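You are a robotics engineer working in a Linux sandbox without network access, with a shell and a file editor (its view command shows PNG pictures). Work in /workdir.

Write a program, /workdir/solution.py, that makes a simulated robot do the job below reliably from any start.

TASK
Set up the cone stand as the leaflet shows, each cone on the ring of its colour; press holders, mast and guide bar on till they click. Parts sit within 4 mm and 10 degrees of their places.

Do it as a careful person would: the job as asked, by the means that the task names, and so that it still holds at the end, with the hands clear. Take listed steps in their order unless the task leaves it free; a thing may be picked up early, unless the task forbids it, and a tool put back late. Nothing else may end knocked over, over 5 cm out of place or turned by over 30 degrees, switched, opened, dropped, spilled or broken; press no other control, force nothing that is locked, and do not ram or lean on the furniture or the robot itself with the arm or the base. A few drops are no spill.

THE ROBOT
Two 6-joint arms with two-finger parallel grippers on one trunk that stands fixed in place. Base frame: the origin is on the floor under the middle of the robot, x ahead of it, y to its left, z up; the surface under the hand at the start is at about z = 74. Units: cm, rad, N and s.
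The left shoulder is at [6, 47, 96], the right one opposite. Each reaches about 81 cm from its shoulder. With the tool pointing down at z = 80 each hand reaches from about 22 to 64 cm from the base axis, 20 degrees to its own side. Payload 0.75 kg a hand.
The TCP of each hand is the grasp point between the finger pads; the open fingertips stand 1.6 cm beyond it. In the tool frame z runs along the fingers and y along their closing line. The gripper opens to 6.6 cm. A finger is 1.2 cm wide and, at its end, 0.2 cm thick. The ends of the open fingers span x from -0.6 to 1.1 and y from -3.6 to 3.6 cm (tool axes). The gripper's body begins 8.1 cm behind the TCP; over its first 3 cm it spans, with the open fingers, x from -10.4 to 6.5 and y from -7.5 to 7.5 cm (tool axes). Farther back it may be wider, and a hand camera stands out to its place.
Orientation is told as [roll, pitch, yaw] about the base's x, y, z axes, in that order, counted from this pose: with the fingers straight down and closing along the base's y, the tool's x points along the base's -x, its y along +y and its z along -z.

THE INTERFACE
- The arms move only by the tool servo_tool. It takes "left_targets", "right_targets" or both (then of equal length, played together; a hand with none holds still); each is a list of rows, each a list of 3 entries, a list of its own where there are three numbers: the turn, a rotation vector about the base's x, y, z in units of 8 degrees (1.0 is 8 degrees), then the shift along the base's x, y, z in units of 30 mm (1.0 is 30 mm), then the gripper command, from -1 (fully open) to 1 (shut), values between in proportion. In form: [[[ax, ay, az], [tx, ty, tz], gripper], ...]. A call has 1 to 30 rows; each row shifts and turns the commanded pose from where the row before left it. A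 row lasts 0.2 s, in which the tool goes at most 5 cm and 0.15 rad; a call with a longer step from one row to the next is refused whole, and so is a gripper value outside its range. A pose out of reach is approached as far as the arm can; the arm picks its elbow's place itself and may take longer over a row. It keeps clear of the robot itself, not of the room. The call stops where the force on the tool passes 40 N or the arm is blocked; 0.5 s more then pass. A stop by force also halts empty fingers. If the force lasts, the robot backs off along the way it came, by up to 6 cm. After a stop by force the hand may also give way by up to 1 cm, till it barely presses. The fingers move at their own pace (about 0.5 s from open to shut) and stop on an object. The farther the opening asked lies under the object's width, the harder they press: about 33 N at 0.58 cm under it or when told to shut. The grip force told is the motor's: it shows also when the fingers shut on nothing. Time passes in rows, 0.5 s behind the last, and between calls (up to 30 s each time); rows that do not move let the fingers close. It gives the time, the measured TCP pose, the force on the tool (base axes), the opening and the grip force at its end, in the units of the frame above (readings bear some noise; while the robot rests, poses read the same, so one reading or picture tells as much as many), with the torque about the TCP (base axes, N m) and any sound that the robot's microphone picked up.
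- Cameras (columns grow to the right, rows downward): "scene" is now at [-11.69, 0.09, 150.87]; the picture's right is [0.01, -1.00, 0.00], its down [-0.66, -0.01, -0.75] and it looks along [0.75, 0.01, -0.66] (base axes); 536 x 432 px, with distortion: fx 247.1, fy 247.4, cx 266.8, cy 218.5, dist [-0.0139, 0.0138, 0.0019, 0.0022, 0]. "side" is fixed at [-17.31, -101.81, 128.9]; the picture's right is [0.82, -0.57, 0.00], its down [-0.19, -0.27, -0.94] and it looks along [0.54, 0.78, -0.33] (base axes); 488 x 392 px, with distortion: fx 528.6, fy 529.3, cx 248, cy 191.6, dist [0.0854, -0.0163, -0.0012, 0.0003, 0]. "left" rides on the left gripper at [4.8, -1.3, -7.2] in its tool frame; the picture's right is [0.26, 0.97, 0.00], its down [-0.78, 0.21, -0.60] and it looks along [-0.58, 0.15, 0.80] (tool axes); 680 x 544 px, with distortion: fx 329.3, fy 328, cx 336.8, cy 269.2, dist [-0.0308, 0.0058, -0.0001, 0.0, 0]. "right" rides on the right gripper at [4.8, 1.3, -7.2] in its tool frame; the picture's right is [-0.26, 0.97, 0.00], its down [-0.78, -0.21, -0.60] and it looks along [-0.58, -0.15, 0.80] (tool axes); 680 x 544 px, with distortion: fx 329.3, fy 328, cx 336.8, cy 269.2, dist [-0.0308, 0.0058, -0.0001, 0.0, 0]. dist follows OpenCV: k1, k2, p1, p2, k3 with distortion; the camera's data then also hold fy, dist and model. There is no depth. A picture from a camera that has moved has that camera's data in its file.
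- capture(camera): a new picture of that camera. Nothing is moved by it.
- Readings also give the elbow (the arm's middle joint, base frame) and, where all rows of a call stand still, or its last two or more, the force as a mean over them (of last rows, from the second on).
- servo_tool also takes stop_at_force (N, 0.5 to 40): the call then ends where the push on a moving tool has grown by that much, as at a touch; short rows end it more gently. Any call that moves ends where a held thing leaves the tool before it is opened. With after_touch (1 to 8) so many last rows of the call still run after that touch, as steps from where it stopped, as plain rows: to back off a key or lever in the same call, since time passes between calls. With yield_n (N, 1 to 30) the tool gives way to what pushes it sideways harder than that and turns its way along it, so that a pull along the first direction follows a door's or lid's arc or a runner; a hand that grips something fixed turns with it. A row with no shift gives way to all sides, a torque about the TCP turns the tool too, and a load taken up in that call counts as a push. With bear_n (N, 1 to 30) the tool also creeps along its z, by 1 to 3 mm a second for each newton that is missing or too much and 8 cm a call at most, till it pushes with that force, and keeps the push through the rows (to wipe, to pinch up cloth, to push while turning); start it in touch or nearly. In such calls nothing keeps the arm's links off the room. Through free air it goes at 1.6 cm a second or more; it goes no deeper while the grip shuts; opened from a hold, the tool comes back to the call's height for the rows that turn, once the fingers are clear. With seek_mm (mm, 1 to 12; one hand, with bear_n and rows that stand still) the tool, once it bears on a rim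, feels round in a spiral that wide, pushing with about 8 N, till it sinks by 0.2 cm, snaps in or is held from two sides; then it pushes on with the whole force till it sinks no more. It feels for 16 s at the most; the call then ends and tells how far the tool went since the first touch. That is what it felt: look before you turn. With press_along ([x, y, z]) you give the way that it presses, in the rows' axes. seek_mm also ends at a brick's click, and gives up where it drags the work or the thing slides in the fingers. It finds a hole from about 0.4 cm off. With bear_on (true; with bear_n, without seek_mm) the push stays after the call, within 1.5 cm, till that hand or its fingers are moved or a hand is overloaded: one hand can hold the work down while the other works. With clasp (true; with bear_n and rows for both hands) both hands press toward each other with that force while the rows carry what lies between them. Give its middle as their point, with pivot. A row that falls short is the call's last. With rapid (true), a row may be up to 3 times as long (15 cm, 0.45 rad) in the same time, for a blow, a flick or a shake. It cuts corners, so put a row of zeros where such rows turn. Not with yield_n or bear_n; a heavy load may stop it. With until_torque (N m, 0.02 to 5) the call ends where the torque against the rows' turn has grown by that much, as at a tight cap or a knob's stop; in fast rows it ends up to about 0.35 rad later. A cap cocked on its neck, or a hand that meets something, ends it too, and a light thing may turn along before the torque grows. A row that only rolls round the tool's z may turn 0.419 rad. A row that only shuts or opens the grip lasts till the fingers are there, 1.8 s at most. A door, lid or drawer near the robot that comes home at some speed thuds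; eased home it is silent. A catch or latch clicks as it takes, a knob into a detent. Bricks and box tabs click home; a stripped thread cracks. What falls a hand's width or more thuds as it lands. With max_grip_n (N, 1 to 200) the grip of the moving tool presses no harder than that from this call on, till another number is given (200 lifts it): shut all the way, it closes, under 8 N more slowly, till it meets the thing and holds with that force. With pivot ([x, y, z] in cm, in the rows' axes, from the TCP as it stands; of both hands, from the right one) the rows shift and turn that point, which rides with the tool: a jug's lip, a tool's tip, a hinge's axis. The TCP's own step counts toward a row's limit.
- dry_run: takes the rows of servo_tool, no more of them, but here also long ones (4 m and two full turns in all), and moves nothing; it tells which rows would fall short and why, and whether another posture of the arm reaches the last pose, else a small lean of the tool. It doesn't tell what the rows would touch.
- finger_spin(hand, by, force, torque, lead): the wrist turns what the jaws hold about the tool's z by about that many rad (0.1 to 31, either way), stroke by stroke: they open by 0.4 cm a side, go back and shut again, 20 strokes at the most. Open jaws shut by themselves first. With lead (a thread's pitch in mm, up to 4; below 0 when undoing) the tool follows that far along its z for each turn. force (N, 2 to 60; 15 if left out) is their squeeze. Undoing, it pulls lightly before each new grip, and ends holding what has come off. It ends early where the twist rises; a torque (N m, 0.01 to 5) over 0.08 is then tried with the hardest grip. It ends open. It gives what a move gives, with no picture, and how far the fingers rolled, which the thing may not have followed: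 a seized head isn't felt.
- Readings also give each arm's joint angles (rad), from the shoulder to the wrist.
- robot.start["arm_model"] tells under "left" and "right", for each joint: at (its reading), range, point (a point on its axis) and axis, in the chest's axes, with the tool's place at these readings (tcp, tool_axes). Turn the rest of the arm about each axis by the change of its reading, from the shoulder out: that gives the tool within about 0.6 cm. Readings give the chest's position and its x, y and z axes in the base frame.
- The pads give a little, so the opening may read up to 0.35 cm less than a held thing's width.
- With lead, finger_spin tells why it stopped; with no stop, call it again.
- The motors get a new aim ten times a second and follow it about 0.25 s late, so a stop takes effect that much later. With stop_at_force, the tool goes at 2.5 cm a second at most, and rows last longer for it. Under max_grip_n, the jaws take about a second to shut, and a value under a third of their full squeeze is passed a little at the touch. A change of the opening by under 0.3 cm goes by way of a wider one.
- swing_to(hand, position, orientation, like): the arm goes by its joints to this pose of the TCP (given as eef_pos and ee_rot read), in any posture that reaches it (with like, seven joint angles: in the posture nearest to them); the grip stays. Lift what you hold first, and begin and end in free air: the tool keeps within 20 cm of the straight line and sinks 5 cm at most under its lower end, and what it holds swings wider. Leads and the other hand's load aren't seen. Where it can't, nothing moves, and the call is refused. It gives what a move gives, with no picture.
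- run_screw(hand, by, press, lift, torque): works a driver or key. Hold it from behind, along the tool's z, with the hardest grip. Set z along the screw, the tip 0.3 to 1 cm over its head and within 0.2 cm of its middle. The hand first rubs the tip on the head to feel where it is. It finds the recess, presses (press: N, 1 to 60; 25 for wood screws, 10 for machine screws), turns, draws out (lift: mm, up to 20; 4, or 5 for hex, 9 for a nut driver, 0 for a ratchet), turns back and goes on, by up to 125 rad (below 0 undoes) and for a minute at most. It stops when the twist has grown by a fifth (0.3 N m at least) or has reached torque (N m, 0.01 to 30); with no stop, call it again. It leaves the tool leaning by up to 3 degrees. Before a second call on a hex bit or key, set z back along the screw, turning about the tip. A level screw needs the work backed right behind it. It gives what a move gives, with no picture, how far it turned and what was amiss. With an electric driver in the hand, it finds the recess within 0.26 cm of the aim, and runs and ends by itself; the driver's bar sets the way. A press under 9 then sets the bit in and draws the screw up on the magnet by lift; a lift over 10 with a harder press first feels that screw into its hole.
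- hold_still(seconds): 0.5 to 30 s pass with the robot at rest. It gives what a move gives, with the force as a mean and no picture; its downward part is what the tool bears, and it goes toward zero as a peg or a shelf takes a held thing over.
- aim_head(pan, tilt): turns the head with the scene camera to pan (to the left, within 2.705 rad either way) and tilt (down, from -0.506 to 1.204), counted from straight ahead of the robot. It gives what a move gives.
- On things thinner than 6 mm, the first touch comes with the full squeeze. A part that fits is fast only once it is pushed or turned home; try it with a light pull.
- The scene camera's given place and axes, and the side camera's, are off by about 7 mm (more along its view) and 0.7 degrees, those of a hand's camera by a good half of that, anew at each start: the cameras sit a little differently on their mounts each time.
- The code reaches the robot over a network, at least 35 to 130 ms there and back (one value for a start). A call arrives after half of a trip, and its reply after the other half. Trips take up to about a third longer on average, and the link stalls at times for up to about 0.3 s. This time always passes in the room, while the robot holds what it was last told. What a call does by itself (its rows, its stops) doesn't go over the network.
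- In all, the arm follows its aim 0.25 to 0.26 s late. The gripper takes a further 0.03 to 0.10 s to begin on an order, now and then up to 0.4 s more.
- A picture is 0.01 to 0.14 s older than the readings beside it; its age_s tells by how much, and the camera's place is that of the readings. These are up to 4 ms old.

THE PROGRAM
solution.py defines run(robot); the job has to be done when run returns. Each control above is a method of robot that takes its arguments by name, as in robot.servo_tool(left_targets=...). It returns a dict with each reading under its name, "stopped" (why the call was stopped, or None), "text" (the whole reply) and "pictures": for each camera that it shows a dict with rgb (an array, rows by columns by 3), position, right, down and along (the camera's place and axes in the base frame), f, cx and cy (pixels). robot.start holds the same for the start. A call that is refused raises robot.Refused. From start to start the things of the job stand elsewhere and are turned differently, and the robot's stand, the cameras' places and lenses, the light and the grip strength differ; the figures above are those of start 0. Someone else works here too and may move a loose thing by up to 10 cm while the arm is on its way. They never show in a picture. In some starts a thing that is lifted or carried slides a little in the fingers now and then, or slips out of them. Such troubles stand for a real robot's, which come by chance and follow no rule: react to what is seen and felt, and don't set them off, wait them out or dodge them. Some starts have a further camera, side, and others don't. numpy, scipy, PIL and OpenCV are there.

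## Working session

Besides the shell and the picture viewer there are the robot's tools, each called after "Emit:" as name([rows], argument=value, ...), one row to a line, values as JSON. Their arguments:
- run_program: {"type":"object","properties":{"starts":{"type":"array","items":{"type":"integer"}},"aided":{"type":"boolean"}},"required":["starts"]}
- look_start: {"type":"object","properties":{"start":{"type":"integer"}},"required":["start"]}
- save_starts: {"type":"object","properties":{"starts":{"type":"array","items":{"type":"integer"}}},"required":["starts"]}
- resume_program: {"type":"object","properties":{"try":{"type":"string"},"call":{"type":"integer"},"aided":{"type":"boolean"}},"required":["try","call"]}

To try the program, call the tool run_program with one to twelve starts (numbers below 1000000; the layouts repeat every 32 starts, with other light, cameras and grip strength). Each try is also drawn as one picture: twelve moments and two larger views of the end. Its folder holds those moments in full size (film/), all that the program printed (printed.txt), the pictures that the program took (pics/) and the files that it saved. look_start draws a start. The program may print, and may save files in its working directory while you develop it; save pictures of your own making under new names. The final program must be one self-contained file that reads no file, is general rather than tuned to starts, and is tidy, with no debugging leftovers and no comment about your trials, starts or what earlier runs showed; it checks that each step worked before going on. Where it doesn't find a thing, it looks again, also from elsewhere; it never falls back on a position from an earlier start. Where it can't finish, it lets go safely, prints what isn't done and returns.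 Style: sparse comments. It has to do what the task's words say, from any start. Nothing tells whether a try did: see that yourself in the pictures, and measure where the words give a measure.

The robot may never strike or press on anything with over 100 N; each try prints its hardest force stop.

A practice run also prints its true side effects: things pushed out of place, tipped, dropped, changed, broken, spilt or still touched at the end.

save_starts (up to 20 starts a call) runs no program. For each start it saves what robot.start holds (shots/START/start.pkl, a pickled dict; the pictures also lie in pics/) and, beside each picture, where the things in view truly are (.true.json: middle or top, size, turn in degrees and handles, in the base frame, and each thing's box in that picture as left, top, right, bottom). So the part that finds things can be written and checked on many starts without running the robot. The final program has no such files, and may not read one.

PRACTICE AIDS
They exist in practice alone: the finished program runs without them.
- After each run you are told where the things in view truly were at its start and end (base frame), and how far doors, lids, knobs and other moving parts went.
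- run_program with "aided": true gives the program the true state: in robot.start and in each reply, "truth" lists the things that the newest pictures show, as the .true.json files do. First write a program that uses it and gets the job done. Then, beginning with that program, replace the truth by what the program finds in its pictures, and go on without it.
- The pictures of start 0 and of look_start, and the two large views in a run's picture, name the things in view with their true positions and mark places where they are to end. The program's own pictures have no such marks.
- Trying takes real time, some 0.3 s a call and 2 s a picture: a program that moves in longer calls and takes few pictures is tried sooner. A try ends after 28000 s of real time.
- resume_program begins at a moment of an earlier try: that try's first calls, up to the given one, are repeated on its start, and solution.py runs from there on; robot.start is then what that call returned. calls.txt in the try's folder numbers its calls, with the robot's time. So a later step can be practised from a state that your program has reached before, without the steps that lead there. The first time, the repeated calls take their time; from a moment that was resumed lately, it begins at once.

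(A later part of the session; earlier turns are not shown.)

```bash
cd /workdir && cat src/a_math.py src/b_vision.py
```

```text
"""Sets up the overlock cone stand: holders, cones, mast, guide bar. Units: cm, rad, N."""
import copy

import cv2
import numpy as np
from scipy.linalg import block_diag
from scipy.optimize import linear_sum_assignment
from scipy.sparse.csgraph import dijkstra
from scipy.spatial import ConvexHull
from scipy.spatial.transform import Rotation

EX, EY, EZ = np.eye(3)
DEG = np.pi / 180


# ---------------------------------------------------------------- poses

def unit(v):
    return v / np.maximum(np.linalg.norm(v, axis=-1, keepdims=True), 1e-9)


def turn(v):
    return cv2.Rodrigues(np.asarray(v, float))[0]


def turn_of(R):
    return Rotation.from_matrix(R).as_rotvec()


def about(axis, a):
    i, j = (axis + 1) % 3, (axis + 2) % 3
    R = np.zeros(np.shape(a) + (3, 3))
    R[..., axis, axis] = 1
    R[..., i, i] = R[..., j, j] = np.cos(a)
    R[..., j, i], R[..., i, j] = np.sin(a), -np.sin(a)
    return R


def turn_onto(a, b):
    axis = np.cross(a, b)
    if np.linalg.norm(axis) < 1e-9:
        axis = np.cross(a, EX if abs(a[0]) < 0.9 else EY) * 1e-6
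    return turn(unit(axis * 1e6) * angle(a, b))


def angle(a, b):
    return np.arccos(np.clip(unit(a) @ unit(b), -1, 1))


def pose(p=(0, 0, 0), R=np.eye(3)):
    T = np.zeros(np.broadcast_shapes(np.shape(p)[:-1], np.shape(R)[:-2]) + (4, 4))
    T[..., :3, :3], T[..., :3, 3], T[..., 3, 3] = R, p, 1
    return T


def inv(T):
    R = np.swapaxes(T[..., :3, :3], -1, -2)
    return pose(-(R @ T[..., :3, 3:])[..., 0], R)


def apply(T, X):
    if T.ndim > 2:
        return np.asarray(X) @ np.swapaxes(T[..., :3, :3], -1, -2) + T[..., None, :3, 3]
    return np.asarray(X) @ T[:3, :3].T + T[:3, 3]


def nudge(T, x):
    """T shifted by x[:3] and turned about its origin by x[3:], both in the outer axes."""
    return pose(T[:3, 3] + x[:3], turn(x[3:]) @ T[:3, :3])


def shifted(T, d):
    return pose(T[..., :3, 3] + d, T[..., :3, :3])


def between(A, B):
    return np.r_[B[:3, 3] - A[:3, 3], turn_of(B[:3, :3] @ A[:3, :3].T)]


def moved_cov(cov, lever):
    G = np.eye(6)
    G[:3, 3:] = np.cross(np.eye(3), lever).T
    return G @ cov @ G.T


def soft(x, zero, one):
    return np.clip((x - zero) / (one - zero), 0, 1)


# ---------------------------------------------------------------- pictures and edge fitting

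COLOURS = ("yellow", "green", "red", "blue")
EDGE_BIAS, MIRROR_BIAS = 0.35, 1.5


class Piece:
    """A convex part of a model. A flat one (with a facing) is seen from that side only."""

    def __init__(self, points, look, around=None, facing=None, weight=1.0, edges=True):
        self.points = np.asarray(points, float)
        self.look, self.around, self.facing = look, around, facing
        self.weight, self.edges = weight, edges
        self.planes = None
        if facing is None:
            self.planes = np.unique(ConvexHull(self.points).equations.round(5), axis=0)

    def moved(self, T, trust):
        other = copy.copy(self)
        other.points, other.weight = apply(T, self.points), trust * self.weight
        if self.facing is None:
            other.planes = self.planes @ inv(T)
        else:
            other.facing = T[:3, :3] @ self.facing
        return other

    def hides(self, eye, X, margin=0.0, beyond=-0.12):
        """Whether the sight lines from eye to X (and so much farther) pass through the piece."""
        d = X - eye
        length = np.linalg.norm(d, axis=1)
        start = self.planes[:, :3] @ eye + self.planes[:, 3] - margin
        rate = (d / length[:, None]) @ self.planes[:, :3].T
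        t = -start / np.where(np.abs(rate) < 1e-9, 1e-9, rate)
        enter = np.where(rate < 0, t, -np.inf).max(1)
        leave = np.where(rate >= 0, t, np.inf).min(1)
        return (enter < leave) & (enter < length + beyond) & (leave > 0)


class View:
    """A picture with its camera; T (columns: right, down, along) is the camera's pose."""

    def __init__(self, pic, gain=1.0):
        u, _, v = np.linalg.svd(np.array([pic["right"], pic["down"], pic["along"]], float).T)
        self.read = pose(pic["position"], u @ v)
        self.T = self.read
        self.K = np.array([[pic["f"], 0, pic["cx"]], [0, pic.get("fy", pic["f"]), pic["cy"]], [0, 0, 1.0]])
        self.dist = np.array(pic.get("dist", [0] * 5), float)
        self.gain = gain
        self.rgb = cv2.GaussianBlur((np.asarray(pic["rgb"]) * gain).astype(np.float32), (0, 0), 0.6)
        self.height, self.width = self.rgb.shape[:2]
        self.blocked = self.blank()
        self.maps = {}

    @property
    def eye(self):
        return self.T[:3, 3]

    def regained(self, gain):
        other = copy.copy(self)
        other.rgb, other.gain, other.maps = (self.rgb * gain / self.gain).astype(np.float32), gain, {}
        return other

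    def likeness(self, look):
        if not self.maps:
            log = np.log(self.rgb + 6)
            u, v = log[..., 0] - log[..., 1], log[..., 2] - log[..., 1]
            value = self.rgb.max(2)
            level, tint = np.log(value + 8), np.maximum(np.abs(u), np.abs(v))
            neutral = soft(u - v, 0.44, 0.26) * soft(tint, 0.34, 0.22)
            dull = soft(0.48 - (u - v) + 0.55 * (5.2 - level), 0.2, 0.45)
            self.maps = {
                "yellow": soft(-v, 0.55, 0.74) * soft(u, 0.5, 0.38) * soft(u, -0.15, -0.05) * soft(-v - u, 0.3, 0.45),
                "green": soft(np.minimum(-u, -v), 0.04, 0.18),
                "red": soft(u, 0.42, 0.65) * soft(u + v, 0.05, 0.3),
                "blue": soft(np.minimum(v, v - u - 0.15), 0.08, 0.22),
                "level": level,
                "grey": neutral,
                "dark": np.maximum(dull * soft(tint, 0.4, 0.28) * soft(value, 175, 135), soft(value, 50, 30)),
                "steel": np.maximum(soft(u - v, 0.42, 0.28), soft(value, 135, 100)) * soft(tint, 0.45, 0.33),
                "black": soft(value, 95, 55),
                "white": neutral * soft(value, 90, 150),
                "odd": np.maximum(np.maximum(dull, soft(u - v, 0.34, 0.2)), soft(u - v, 0.8, 1) * soft(value, 70, 100)),
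            }
        return self.maps[look]

    def project(self, X):
        C = (np.asarray(X) - self.eye) @ self.T[:3, :3]
        z = np.maximum(C[..., 2], 0.05)
        x, y = C[..., 0] / z, C[..., 1] / z
        r = np.minimum(x * x + y * y, 2.5)
        k1, k2, p1, p2, k3 = self.dist
        g = 1 + r * (k1 + r * (k2 + r * k3))
        cx, cy = np.clip(x, -1.6, 1.6), np.clip(y, -1.6, 1.6)
        x, y = x * g + 2 * p1 * cx * cy + p2 * (r + 2 * cx * cx), y * g + p1 * (r + 2 * cy * cy) + 2 * p2 * cx * cy
        return np.stack([self.K[0, 0] * x + self.K[0, 2], self.K[1, 1] * y + self.K[1, 2]], -1)

    def depth(self, X):
        return (np.asarray(X) - self.eye) @ self.T[:3, 2]

    def rays(self, uv):
        n = cv2.undistortPoints(np.asarray(uv, float).reshape(-1, 1, 2), self.K, self.dist).reshape(-1, 2)
        return np.c_[n, np.ones(len(n))] @ self.T[:3, :3].T

    def at_height(self, uv, z):
        r = self.rays(uv)
        return self.eye + r * ((z - self.eye[2]) / np.minimum(r[:, 2], -1e-3))[:, None]

    def open_at(self, uv, border=3):
        u, v = np.round(uv[..., 0]).astype(int), np.round(uv[..., 1]).astype(int)
        inside = (u >= border) & (u < self.width - border) & (v >= border) & (v < self.height - border)
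        return inside & (self.blocked[v.clip(0, self.height - 1), u.clip(0, self.width - 1)] == 0)

    def patch(self, point, half, scale):
        """A view of what lies within half (cm) round a point, at scale pixels a cm, and a way to cut maps to it."""
        zoom, size = scale * self.depth(point) / self.K[0, 0], int(2 * half * scale)
        A = np.r_[np.c_[zoom * np.eye(2), size / 2 - zoom * self.project(point)], [[0, 0, 1]]]
        small = copy.copy(self)
        small.K, small.width, small.height = A @ self.K, size, size
        return small, lambda image: cv2.warpAffine(cv2.GaussianBlur(image, (0, 0), 0.35 / zoom), A[:2], (size, size))

    def blank(self):
        return np.zeros((self.height, self.width), np.uint8)

    def paint(self, image, pieces, T, value=1):
        for piece in pieces:
            X = apply(T, piece.points)
            X = X[self.depth(X) > 0.4]
            if len(X) > 2:
                hull = cv2.convexHull(self.project(X).clip(-2e4, 2e4).astype(np.float32))
                cv2.fillConvexPoly(image, np.round(hull * 16).astype(np.int32), value, cv2.LINE_8, 4)
        return image


def sample(image, uv):
    uv = uv.astype(np.float32)
    return cv2.remap(image, uv[..., 0], uv[..., 1], cv2.INTER_LINEAR, borderMode=cv2.BORDER_REPLICATE)


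def in_sight(view, X, others):
    """Which points show in the picture, past the other models (pieces, pose)."""
    keep = view.open_at(view.project(X))
    for pieces, T in others:
        eye, local = apply(inv(T), view.eye), apply(inv(T), X)
        for piece in pieces:
            if piece.planes is not None and keep.any():
                keep[keep] = ~piece.hides(eye, local[keep], 0.15, 0.0)
    return keep


def outline(view, pieces, T, others=(), spacing=4.0):
    """Visible outline points of a model: (points in its frame, outward picture normals, piece numbers)."""
    eye = apply(inv(T), view.eye)
    points, normals, owners = [], [], []
    for k, piece in enumerate(pieces):
        P = piece.points
        if not piece.edges or (piece.facing is not None and unit(eye - P.mean(0)) @ piece.facing < 0.12):
            continue
        C = apply(inv(view.T) @ T, P)
        if C[:, 2].min() < 0.5:
            continue
        order = cv2.convexHull((C[:, :2] / C[:, 2:] * 300).astype(np.float32), returnPoints=False)[:, 0]
        A, B = P[order], P[np.roll(order, -1)]
        step = view.project(apply(T, B)) - view.project(apply(T, A))
        ends = np.r_[0, np.cumsum(np.linalg.norm(step, axis=1) + 1e-6)]
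        count = int(np.clip(ends[-1] / spacing, 8, 160))
        at = (np.arange(count) + 0.5) * ends[-1] / count
        i = np.searchsorted(ends, at) - 1
        points.append(A[i] + (B[i] - A[i]) * ((at - ends[i]) / (ends[i + 1] - ends[i]))[:, None])
        normals.append(unit(np.c_[step[i, 1], -step[i, 0]]))
        owners.append(np.full(count, k))
    if not points:
        return np.zeros((0, 3)), np.zeros((0, 2)), np.zeros(0, int)
    X, N, K = np.concatenate(points), np.concatenate(normals), np.concatenate(owners)
    keep = view.open_at(view.project(apply(T, X)))
    X, N, K = X[keep], N[keep], K[keep]
    for k, piece in enumerate(pieces):
        if piece.planes is not None and len(X):
            same = np.array([p.look == piece.look and p.facing is None for p in pieces])[K]
            keep = (K == k) | ~piece.hides(eye, X, 0.02, np.where(same, 99.0, -0.25))
            X, N, K = X[keep], N[keep], K[keep]
    keep = in_sight(view, apply(T, X), others)
    return X[keep], N[keep], K[keep]


def edge_gate(view, pieces, K, inner, outer):
    """How well the picture inside and outside an edge has the looks that the pieces ask for."""
    gate = np.ones(inner.shape[:-1], np.float32)
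    for look, around in {(pieces[k].look, pieces[k].around) for k in np.unique(K)}:
        rows = np.array([(p.look, p.around) == (look, around) for p in pieces])[K]
        inside = lambda name: sample(view.likeness(name), inner[rows])
        outside = lambda name: sample(view.likeness(name), outer[rows])
        if look in ("darker", "lighter"):
            g = soft((outside("level") - inside("level")) * (1 if look == "darker" else -1), 0.05, 0.35)
        elif look == "dark":
            g = soft(outside("level") - inside("level"), -0.15, 0.25) * (0.65 + 0.35 * inside("dark")) \
                * (1 - 0.6 * outside("dark"))
        elif look == "mirror":
            g = 0.25 + 0.75 * soft(outside("level") - inside("level"), 0.02, 0.2)
        elif look == "steel":
            g = 0.5 + 0.5 * (inside("grey") - outside("grey"))
        else:
            g = inside(look) * (1 if around else 1 - 0.85 * outside(look))
        gate[rows] = g * outside(around) if around else g
    return gate


def find_edges(view, pieces, K, uv, N, reach):
    """Offsets (px) along the normals to the best edges, and how good these are."""
    s = np.arange(-reach - 1.5, reach + 1.6, 0.5)
    line = uv[:, None] + N[:, None] * s[None, :, None]
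    colour = sample(view.rgb, line)
    slope = np.linalg.norm(colour[:, 4:] - colour[:, :-4], axis=2)
    left, mid, right = slope[:, :-2], slope[:, 1:-1], slope[:, 2:]
    line, s = line[:, 3:-3], s[3:-3]
    gate = edge_gate(view, pieces, K, line - 2.2 * N[:, None], line + 2.2 * N[:, None])
    quality = gate * mid / (mid + 14) * ((mid >= left) & (mid > right)) * view.open_at(line)
    best = (quality * (1 - 0.45 * (s / (reach + 0.5)) ** 2)).argmax(1)
    rows = np.arange(len(uv))
    a, b, c = left[rows, best], mid[rows, best], right[rows, best]
    return s[best] + 0.25 * np.clip((a - c) / np.minimum(a - 2 * b + c, -1e-6), -1, 1), quality[rows, best]


def best_shift(view, pieces, T, others, reach):
    """Searches the picture round the expected outline; gives T moved across the line of sight."""
    X, N, K = outline(view, pieces, T, others, 6.0)
    if len(X) < 8:
        return T
    X, N, K = (a[::1 + len(K) // 160] for a in (X, N, K))
    uv = view.project(apply(T, X))
    stride = 2.0 if reach < 26 else 3.0
    s = np.arange(-reach, reach + 0.1, stride)
    shifts = np.stack(np.meshgrid(s, s), -1).reshape(-1, 2)
    at = uv[:, None] + shifts[None]
    gate = edge_gate(view, pieces, K, at - 3 * N[:, None], at + 3 * N[:, None]) * view.open_at(at)
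    shift = shifts[(gate.mean(0) * (1 - 0.2 * (shifts ** 2).sum(1) / reach ** 2)).argmax()]
    middle = apply(T, X.mean(0))
    centre = view.project(middle)
    a, b = view.rays([centre, centre + shift])
    return shifted(T, (unit(b) - unit(a)) * np.linalg.norm(middle - view.eye))


def spread(shift, twist, axes=None):
    """Information matrix of a pose known to so many cm and degrees along the given axes."""
    A = np.kron(np.eye(2), np.eye(3) if axes is None else axes)
    sigma = np.r_[np.broadcast_to(shift, 3), np.broadcast_to(twist, 3) * DEG]
    return A @ np.diag(sigma ** -2.0) @ A.T


class Fit:
    """Pose T of a model, with the share (support) and number (count) of outline points that met an edge."""

    def __init__(self, T, info, support=0.0, count=0):
        self.T, self.info, self.support, self.count = T, info, support, count


def fit_model(view, pieces, T, prior, others=(), reaches=(8, 5, 3, 2), centre=None):
    """Moves a model till its outline lies on the edges in the view; prior holds it near centre."""
    centre = T if centre is None else centre
    weights, mirrors = np.array([p.weight for p in pieces]), np.array([p.look == "mirror" for p in pieces])
    for reach in reaches:
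        X, N, K = outline(view, pieces, T, others)
        if len(X) < 6:
            return Fit(T, prior)
        uv = view.project(apply(T, X))
        offset, quality = find_edges(view, pieces, K, uv, N, reach)
        goal, weight = uv + N * offset[:, None], quality * (quality > 0.15) * weights[K]
        if np.count_nonzero(weight) < 6:
            return Fit(T, prior)
        # A picture's outlines may all show too wide or too narrow, and highlights do the same to each mirroring piece.
        groups, member = np.unique(np.where(mirrors[K], K, -1), return_inverse=True)
        member, bias = np.eye(len(groups))[member], np.where(groups < 0, EDGE_BIAS, MIRROR_BIAS)
        for scale in np.array([0.6, 0.35, 0.25, 0.25]) * reach:
            W = apply(T, X)
            uv = view.project(W)
            miss = ((goal - uv) * N).sum(1)
            G = np.stack([((view.project(W + 0.01 * e) - uv) * N).sum(1) * 100 for e in np.eye(3)], 1)
            J, scale = np.c_[G, np.cross(W - T[:3, 3], G)], scale + mirrors[K]
            w = weight / (1 + (miss / scale) ** 2) ** 2 / np.maximum(scale, 0.7) ** 2
            lean, total = (J.T * w) @ member, w @ member + bias ** -2
            info = prior + (J.T * w) @ J - lean / total @ lean.T
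            pull = -prior @ between(centre, T) + J.T @ (w * miss) - lean / total @ (w * miss @ member)
            T = nudge(T, np.linalg.solve(info, pull))
    met = (weight > 0) & (np.abs(miss) < 1.2 + mirrors[K])
    shares = [met[kind].mean() for kind in (mirrors[K], ~mirrors[K]) if kind.sum() >= min(20, len(K) / 2)]
    return Fit(T, info, np.mean(shares), int(met.sum()))


def search_model(view, pieces, T, prior, others, reach):
    """Like fit_model for a pose that may be off by reach pixels, and nearer or farther than thought."""
    if reach <= 9:
        best = fit_model(view, pieces, T, prior, others, (7, 4, 2, 2))
        if best.support > 0.75:
            return best
    else:
        best = Fit(T, prior)
    X = outline(view, pieces, T, others)[0]
    sight = apply(T, X.mean(0)) - view.eye if len(X) else np.zeros(3)
    for scale in (0, -1, 1):
        start = shifted(T, sight * scale * np.clip(reach / 330, 0.03, 0.07))
        start = best_shift(view, pieces, start, others, max(reach, 10))
        fit = fit_model(view, pieces, start, prior, others, (14, 9, 6, 4, 2, 2), T)
        best = max(best, fit, key=lambda f: f.support)
        if best.support > 0.8:
            break
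    return best
```

```bash
cd /workdir && cat src/d_arm.py src/e_space.py
```

```text
# ---------------------------------------------------------------- arms

UPPER, BEND, FORE, HAND = 30.585, 0.19596, 30.0, 19.97
LOWEST = np.array([-2.9, -1.7, 0.45, -2.97, 0.17, -2.97])
HIGHEST = np.array([2.9, 1.17, 2.95, 2.97, 2.1, 2.97])
STIFFNESS = np.array([70, 250, 290, 40, 110, 20.0])
PLAY = np.array([0.14, 0.85, 0.41, 0.18, 0.12, 0.12]) * DEG
SAG = np.array([0, -0.69, 0.45, 0, 0, 0]) * DEG
SAG_BY_LEVER = np.array([0, 0.034, 0, 0.055, 0.032, 0]) * DEG
JITTER = np.array([0.1, 0.16, 0.2, 0.25, 0.2, 0.25]) * DEG
UNSURE_COMMAND = np.r_[[0.5] * 3, [0.7 * DEG] * 3]
OPEN = 6.6
HAND_BODY = [Piece(block(*box), "any") for box in (
    (both(2.2), both(7.5), (-7.3, -10.2)), ((-10.4, 6.5), both(2.4), (-7.5, -13)), (both(3), both(3), (-10, -23)))]


class Trouble(Exception):
    pass


def forward(side, q):
    """Tool poses and elbows, seen from the shoulder, for joint angles q (..., 6)."""
    waist = about(2, side * q[..., 0])
    fore = waist @ about(1, q[..., 1] + q[..., 2])
    elbow = UPPER * (waist @ about(1, q[..., 1] + BEND))[..., 2]
    R = fore @ about(2, side * q[..., 3]) @ about(1, q[..., 4]) @ about(2, side * q[..., 5])
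    return pose(elbow + FORE * fore[..., 2] + HAND * R[..., 2], R), elbow


def inverse(side, T):
    """Joint angles with the wrist bent forward; beyond reach the elbow comes out straight."""
    wrist = T[..., :3, 3] - HAND * T[..., :3, 2]
    heading, span = np.arctan2(wrist[..., 1], wrist[..., 0]), np.linalg.norm(wrist, axis=-1)
    bend = np.arccos(np.clip((span ** 2 - UPPER ** 2 - FORE ** 2) / (2 * UPPER * FORE), -1, 1))
    lean = np.arccos(wrist[..., 2] / span) - np.arctan2(FORE * np.sin(bend), UPPER + FORE * np.cos(bend))
    W = np.swapaxes(about(2, heading) @ about(1, lean + bend), -1, -2) @ T[..., :3, :3]
    return np.stack([side * heading, lean - BEND, bend + BEND, side * np.arctan2(W[..., 1, 2], W[..., 0, 2]),
                     np.arccos(np.clip(W[..., 2, 2], -1, 1)), side * np.arctan2(W[..., 2, 1], -W[..., 2, 0])], -1)


class Errors:
    """One Kalman filter for where the base stands and for what each arm's readings get wrong."""

    # Per arm: joint offsets, the shoulder's shift and lean, the tool's shift, and a rest that holds only nearby.
    ARM = np.r_[np.array([1, 1.5, 1.5, 2, 2.5, 3]) * DEG, 1.3, 1.3, 0.7, [0.15 * DEG] * 2, [0.06] * 3,
                [0.07] * 3, [0.15 * DEG] * 3]
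    DRIFT = np.r_[[0.03 * DEG] * 6, [0.02] * 3, [0] * 11]

    def __init__(self):
        self.x = np.zeros(43)
        self.cov = np.diag(np.r_[0, 0, 0, self.ARM, self.ARM] ** 2)

    def frame(self):
        return pose([self.x[0], self.x[1], BASE_Z], about(2, self.x[2]))

    def place_base(self, T, shift, twist):
        self.x[:3] = T[0, 3], T[1, 3], np.arctan2(T[1, 0], T[0, 0])
        self.doubt_base(shift, twist)

    def doubt_base(self, shift, twist):
        self.cov[:3, :3] += np.diag([shift, shift, twist * DEG]) ** 2

    def moved_far(self, arm):
        rest = arm.slots[14:]
        self.x[rest], self.cov[rest], self.cov[:, rest] = 0, 0, 0
        self.cov[rest, rest] = self.ARM[14:] ** 2
        self.cov[arm.slots, arm.slots] += self.DRIFT ** 2

    def slopes(self, arm, seen):
        """How far the base, at that pose in the tool frame, is from its place, and how that depends on the state."""
        miss, H = between(self.frame(), arm.tool() @ seen), np.zeros((6, len(self.x)))
        for i in np.r_[:3, arm.slots]:
            self.x[i] += 1e-4
            H[:, i] = (between(self.frame(), arm.tool() @ seen) - miss) * 1e4
            self.x[i] -= 1e-4
        return miss, H

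    def base_cov(self, arm):
        _, H = self.slopes(arm, inv(arm.tool()) @ self.frame())
        return H @ self.cov @ H.T

    def learn(self, arm, base, doubt):
        seen, before = inv(arm.tool()) @ base, self.x.copy()
        for _ in range(3):
            miss, H = self.slopes(arm, seen)
            miss = miss + H @ (before - self.x)
            weight = np.linalg.inv(H @ self.cov @ H.T + doubt)
            gain = self.cov @ H.T @ weight
            self.x = before - gain @ miss
        if miss @ weight @ miss > 50:
            self.x = before
            return False
        self.cov = self.cov - gain @ H @ self.cov
        return True


def hand_balls(side, gap):
    """Balls that fill the hand; the last column is the room that each wants beyond its radius."""
    finger = np.array([[x, y + gap / 2, z, r, room] for z, xs, y, r, room in (
        (1.35, (0.05, 0.55), 0.13, 0.27, 0), (0.7, (-0.15, 0.6), 0.33, 0.38, 0), (-0.1, (-0.35, 0.65), 0.55, 0.5, 0.05),
        (-1.2, (-0.6, 0.7), 0.85, 0.65, 0.1), (-2.5, (-0.9, 0.8), 1.2, 0.85, 0.2), (-4, (-1.3, 1.1), 1.55, 1.05, 0.3),
        (-6, (-1.8, 0, 1.9), 1.75, 1.3, 0.4)) for x in xs])
    body = [[x, y, -8.9, 1.8, 0.8] for x in both(1.4) for y in (-6.2, -3.2, 3.2, 6.2)] + [[0, 0, z, 3.4, 0.9] for z in (-10, -13, -17, -21)]
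    cameras = [[5.4, 1.3 * side, -8.1, 1.7, 0.6], [3.3, 0, -9.5, 1.7, 0.6], [-8.2, 0, -11.2, 3, 0.6], [-5, 0, -11, 3.3, 0.8]]
    return np.r_[finger, finger * [1, -1, 1, 1, 1], cameras, body]


class Arm:
    """One arm. Joint angles are as read; poses are true ones, by errors learnt from views of the base."""

    def __init__(self, robot, name, errors):
        self.robot, self.name, self.side = robot, name, 1 if name == "right" else -1
        self.shoulder = np.array(robot.start["chest position"], float) + [5.99, -47.0 * self.side, 0]
        self.errors, self.slots = errors, np.arange(20) + (23 if self.side > 0 else 3)
        self.sag, self.play = SAG, PLAY
        self.drive_cov = np.diag(np.r_[UNSURE_COMMAND, JITTER, 0.25 * PLAY]) ** 2
        self.opening = OPEN
        self.heard = []
        self.read(robot.start)
        self.aim = self.q.copy()
        self.gain = 1.0
        self.mount = self.other = self.load = self.stopped = None

    def read(self, reply):
        R = Rotation.from_euler("xyz", reply[self.name + "_ee_rot"]).as_matrix() @ np.diag([-1.0, 1, -1])
        self.told = pose(reply[self.name + "_eef_pos"], R)
        coarse = np.delete(reply[self.name + "_joint angles"], 2)
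        fine = inverse(self.side, shifted(self.told, -self.shoulder))
        self.q = coarse + np.clip((fine - coarse) / 2, -0.06 * DEG, 0.06 * DEG)
        self.gap = reply[self.name + "_finger_gap"]

    @property
    def span(self):
        return max(self.gap, self.opening)

    def corrections(self):
        e = self.errors.x[self.slots]
        return e[:6], pose(self.shoulder + e[6:9], turn(np.r_[e[9:11], 0])), pose(e[11:14] + e[14:17], turn(e[17:]))

    def tool(self, q=None):
        offsets, foot, tip = self.corrections()
        return foot @ forward(self.side, (self.q if q is None else q) + offsets)[0] @ tip

    frame = tool

    def solve(self, T):
        offsets, foot, tip = self.corrections()
        return inverse(self.side, inv(foot) @ T @ inv(tip)) - offsets

    def ease(self, q):
        """How far (1 at most) joint angles are from a limit, a straight elbow and a straight wrist."""
        true = q + self.corrections()[0]
        room = np.minimum(np.minimum(q, true) - LOWEST, HIGHEST - q)
        return np.minimum(room.min(-1) / 0.35, 1)

    def balls(self, q, gap, grip=None, shell=None):
        """Centres (poses, balls, 3) and radii of the balls that fill the arm and what it carries."""
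        offsets, foot, _ = self.corrections()
        T, hand = self.tool(q), hand_balls(self.side, gap)
        points, radii = hand[:, :3], hand[:, 3] + hand[:, 4]
        if shell is not None:
            points, radii = np.r_[points, apply(inv(grip), shell[:, :3])], np.r_[radii, shell[:, 3]]
        elbow = apply(foot, forward(self.side, q + offsets)[1])
        wrist = T[:, :3, 3] - HAND * T[:, :3, 2]
        links = [elbow + k * (wrist - elbow) for k in np.linspace(0, 0.85, 6)] + [(elbow + foot[:3, 3]) / 2]
        return np.concatenate([apply(T, points), np.stack(links, 1)], 1), np.r_[radii, 6.5, 6.5, 5, 4.5, 4.5, 4.5, 5]

    def cover(self):
        """Pieces, in the tool frame, that may hide things from the other hand's camera."""
        return finger_model(self.gap)[1] + HAND_BODY

    def commanded(self, q):
        """The poses to command so that the joints, sagging under the hand's weight, come to rest at q."""
        height = lambda q: forward(self.side, q)[0][..., 2, :] @ [0, 0, -10, 1]
        levers = (height(q)[:, None] - height(q[:, None] + 1e-4 * np.eye(6))) * 1e4
        return forward(self.side, q - self.sag - SAG_BY_LEVER * levers)[0]

    def rows_for(self, aims, opening):
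        rows, last = [], self.aim
        for aim in aims:
            for parts in range(1, 40):
                T = self.commanded(np.linspace(last, aim, parts + 1))
                steps = np.array([between(a, b) for a, b in zip(T, T[1:])])
                if (np.linalg.norm(steps.reshape(-1, 2, 3), axis=2) < [4.6, 0.14]).all():
                    break
            for step, q in zip(steps, np.linspace(last, aim, parts + 1)[1:]):
                rows.append(([list(step[3:] / (8 * DEG)), list(step[:3] / 3), 1 - opening / (OPEN / 2)], q))
            last = aim
        return rows

    def send(self, aims):
        """Plays joint aims. False if the arm was stopped or fell short."""
        rows = self.rows_for(aims, self.opening)
        for first in range(0, len(rows), 30):
            part = rows[first:first + 30]
            reply = self.robot.servo_tool(**{self.name + "_targets": [row for row, _ in part]})
            self.hear(reply)
            self.aim = part[-1][1]
            self.stopped = reply["stopped"]
            if self.stopped or any("out of reach" in key for key in reply):
                self.hear(self.robot.hold_still(seconds=1.5))
                self.aim = self.q.copy()
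                self.drive_cov[:6, :6] += np.diag(UNSURE_COMMAND) ** 2
                return False
        return True

    def hear(self, reply):
        self.read(reply)
        self.other.read(reply)
        self.heard += [str(reply["heard"])] if reply.get("heard") else []

    def follow(self, path, free=True):
        """Moves through joint waypoints, aiming past them by each joint's play, and eases off at the end."""
        aims, last, start, way = [], self.q, self.q, np.zeros(6)
        for q in path:
            way = np.where(np.abs(q - last) > JITTER / 3, np.sign(q - last), way)
            if not aims:
                aims.append(last + way * self.play)
            aims.append(q + way * self.play)
            last = q
        resting = (way == 0) * np.clip(self.aim - start, -2 * JITTER, 2 * JITTER)
        if not self.send(np.array(aims + [aims[-1], aims[-1], last]) + resting):
            return False
        travel = np.abs(self.q - start).max()
        self.drive_cov += np.diag(np.r_[np.zeros(6), JITTER * (0.1 + 0.4 * travel), PLAY * (0.01 + 0.05 * travel)]) ** 2
        if free and way.any():
            self.learn_drive(self.q - last, way)
        return True

    def learn_drive(self, miss, way):
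        """A Kalman step for where the commanded pose truly stands, and for each joint's sag and play."""
        command = np.linalg.solve(self.jacobian(self.tool()[:3, 3]), block_diag(np.eye(3), self.told[:3, :3]))
        H = np.c_[command, np.eye(6), -np.diag(way)][way != 0]
        miss, weight = miss[way != 0], np.linalg.inv(H @ self.drive_cov @ H.T + np.diag(JITTER[way != 0]) ** 2)
        if miss @ weight @ miss > 60:
            self.drive_cov[:6, :6] += np.diag(UNSURE_COMMAND) ** 2
            return
        gain = self.drive_cov @ H.T @ weight
        offset, sag, play = (gain @ miss).reshape(3, 6)
        self.aim, self.sag = self.aim + command @ offset + sag, self.sag + sag
        self.play = np.clip(self.play + play, 0, 2 * DEG)
        self.drive_cov = self.drive_cov - gain @ H @ self.drive_cov

    def jacobian(self, point):
        """How a point that rides with the hand shifts and turns with each joint."""
        T = pose(point)
        moved = self.tool(self.q + 1e-5 * np.eye(6)) @ inv(self.tool()) @ T
        return np.stack([between(T, M) for M in moved], 1) * 1e5

    def push(self, q, force, point):
        """Aims so far past the joints q that the hand, if held up there, bears straight down on the point."""
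        strain = self.jacobian(point)[2] * -force / 100 / STIFFNESS
        aim = q + strain + np.clip(2 * strain, -self.play, self.play)
        return self.send(list(np.linspace(self.aim, aim, 4)[1:]) + [aim])

    def line(self, goal, pace, start=None):
        """Joint waypoints along the straight way to a pose, pace cm apart."""
        start = self.tool() if start is None else start
        way = between(start, goal)
        count = int(max(np.linalg.norm(way[:3]) / pace, np.linalg.norm(way[3:]) / (0.04 * pace))) + 1
        return self.solve(np.array([nudge(start, way * k / count) for k in range(1, count + 1)]))

    def settle(self, goal, within, tries=3):
        """Corrects the hand's place till the readings show it there; gives what is left (cm)."""
        for left in range(tries, -1, -1):
            miss = between(self.tool(), goal)
            miss = np.linalg.norm(miss[:3]) + 6 * np.linalg.norm(miss[3:])
            if miss < within or not left or not self.follow([self.solve(goal)]):
                return miss

    def grip(self, opening):
        self.opening = opening
        self.send([self.aim] * 3)

    def capture(self):
        view = View(self.robot.capture(camera=self.name)["pictures"][self.name], self.gain)
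        view.T = self.mount
        view.paint(view.blocked, finger_model(self.gap)[1], np.eye(4))
        view.blocked = cv2.dilate(view.blocked, np.ones((7, 7), np.uint8))
        view.T = self.tool() @ self.mount
        return view


# ---------------------------------------------------------------- free space

FAR = 3.0
TABLE = [Solid(both(300), both(300), (0, TABLE_Z))]
TRUNK = [Solid((-80, 18.5), both(70), (60, 83.5))] + [frustum(11, 8, 83, 97, y, 6) for y in both(47)]
WALL = [Solid(both(200), (69, 200), both(200))]
UNKNOWN = ([Solid(both(300), both(300), (0, BOARD_Z + 11))], pose())


def distances(bodies, P, reach):
    """Distance from each point to the nearest body (solids, pose), where that is under reach."""
    flat, reach = P.reshape(-1, 3), np.broadcast_to(reach, P.shape[:-1]).ravel()
    out = reach.copy()
    low, high = flat.min(0) - reach.max(), flat.max(0) + reach.max()
    for solids, T in bodies:
        middles, halves = apply(T, [s.middle for s in solids]), np.array([s.half for s in solids]) @ np.abs(T[:3, :3]).T
        least, most = (middles - halves).min(0) - 0.5, (middles + halves).max(0) + 0.5
        if (least > high).any() or (most < low).any():
            continue
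        near = np.flatnonzero(flat[:, 2] - reach < most[2])
        near = near[(np.maximum(least - flat[near], flat[near] - most).max(1) < reach[near])]
        if len(near):
            local = apply(inv(T), flat[near])
            out[near] = np.minimum(out[near], np.min([s.distance(local) for s in solids], 0))
    return out.reshape(P.shape[:-1])


def apart(A, radii, B, others):
    """Least gap between each set of balls in A (sets, balls, 3) and the balls B."""
    flat = A.reshape(-1, 3)
    squares = (flat ** 2).sum(1)[:, None] - 2 * flat @ B.T + (B ** 2).sum(1)
    return ((np.sqrt(np.maximum(squares, 0)) - others).min(1).reshape(A.shape[:-1]) - radii).min(-1)


def stretch(a, b, step):
    return np.linspace(a, b, int(np.abs(b - a).max() / step) + 2)


class Room:
    """What stands where, and ways through it."""

    def __init__(self, errors, parts):
        self.errors, self.parts = errors, parts
        self.board = self.leaflet = None
        self.unsure = True
        self.random = np.random.default_rng(0)

    def obstacles(self, without=()):
        """What stands on the table and the board."""
        if self.board is None:
            return [([Solid((55, 150), both(60), (0, 101))], pose())]
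        fixed = [(RESTS, self.board), (LEAFLET_SOLIDS, self.leaflet), (BASE_SOLIDS, self.errors.frame())]
        return fixed + [(p.kind.solids, p.T) for p in self.parts if p.known and p not in without]

    def bodies(self, without=(), wary=False):
        """Everything solid; if wary, also the space in which a missing part may be."""
        furniture = [] if self.board is None else [([BOARD_SOLID], self.board), (WALL, self.board)]
        return [(TABLE, pose()), (TRUNK, pose())] + furniture + self.obstacles(without) + [UNKNOWN] * bool(wary and self.unsure)

    def ground(self, P):
        """Height of the table, the board or the base under points."""
        over = lambda T, solid: (np.abs(apply(inv(T), P)[..., :2]) < solid.half[:2]).all(-1)
        return np.select([over(self.errors.frame(), BASE_SOLIDS[0]), over(self.board, BOARD_SOLID)], [BASE_Z, BOARD_Z], TABLE_Z)

    def clearance(self, arm, q, gap, bodies, grip=None, shell=None, other=None):
        """Room (cm, FAR at most) round the arm at each row of q; other is the other arm's balls."""
        P, radii = arm.balls(q, gap, grip, shell)
        room = (distances(bodies, P, radii + FAR) - radii).min(1)
        return room if other is None else np.minimum(room, apart(P, radii, *other))

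    def standing(self, arm, q=None):
        P, radii = arm.balls((arm.q if q is None else q)[None], arm.gap)
        return P[0], radii

    def route(self, arm, goal, margin):
        """Joint waypoints to goal that keep the margin, except where the two ends have less."""
        load, other, ends = arm.load, self.standing(arm.other), np.array([arm.q, goal])
        grip, shell = (inv(load.local), load.kind.shell) if load else (None, None)
        bodies = self.bodies([load], self.clearance(arm, ends, arm.span, [UNKNOWN], grip, shell).min() > 0)
        room = lambda q: self.clearance(arm, q, arm.span, bodies, grip, shell, other)
        marks = lambda q: arm.balls(q, arm.gap, grip, shell)[0][:, ::6]
        end_room, end_marks = room(ends), marks(ends)

        def free(q):
            away = np.linalg.norm(marks(q)[:, None] - end_marks, axis=-1).min(-1)
            return room(q) >= np.minimum((end_room - 0.3 + 0.2 * away).min(1), margin)

        exits = arm.solve(np.concatenate([shifted(backed(arm.tool(ends), d * back), d * np.array(way)) for d in (4, 9, 15)
                                          for back, way in ((1, (0, 0, 0)), (0, EZ), (0.7, 0.7 * EZ), (0, (-0.8, 0, 0.6)))]))
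        nodes, blocked, open_ways = ends, [], set()
        for width in (0, 0.15, 0.3, 0.5, 0.8):
            if width:
                share = self.random.uniform(-0.1, 1.1, (160, 1)).clip(0, 1)
                q = ends[0] + share * (ends[1] - ends[0]) + width * self.random.normal(size=(160, 6)) * [0.6, 1, 1, 1, 1, 1]
                q = np.r_[exits, q] if len(nodes) == 2 else q
                q = q[(arm.ease(q) > 0) & (q[:, 2] > LOWEST[2] + 0.1 * margin)]
                nodes = np.r_[nodes, q[free(q)][:55]] if len(q) else nodes
            spots = np.c_[marks(nodes).reshape(len(nodes), -1) / 3, 6 * nodes]
            cost = np.linalg.norm(spots[:, None] - spots, axis=-1) + 3
            for _ in range(60):
                for a, b in blocked:
                    cost[a, b] = cost[b, a] = np.inf
                before = dijkstra(cost, indices=1, return_predecessors=True)[1]
                if before[0] < 0:
                    break
                chain = [0]
                while chain[-1] != 1:
                    chain.append(before[chain[-1]])
                for a, b in zip(chain, chain[1:]):
                    if (a, b) not in open_ways and not free(stretch(nodes[a], nodes[b], 0.025)).all():
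                        blocked.append((a, b))
                        break
                    open_ways.add((a, b))
                else:
                    return nodes[chain]
        return None
```

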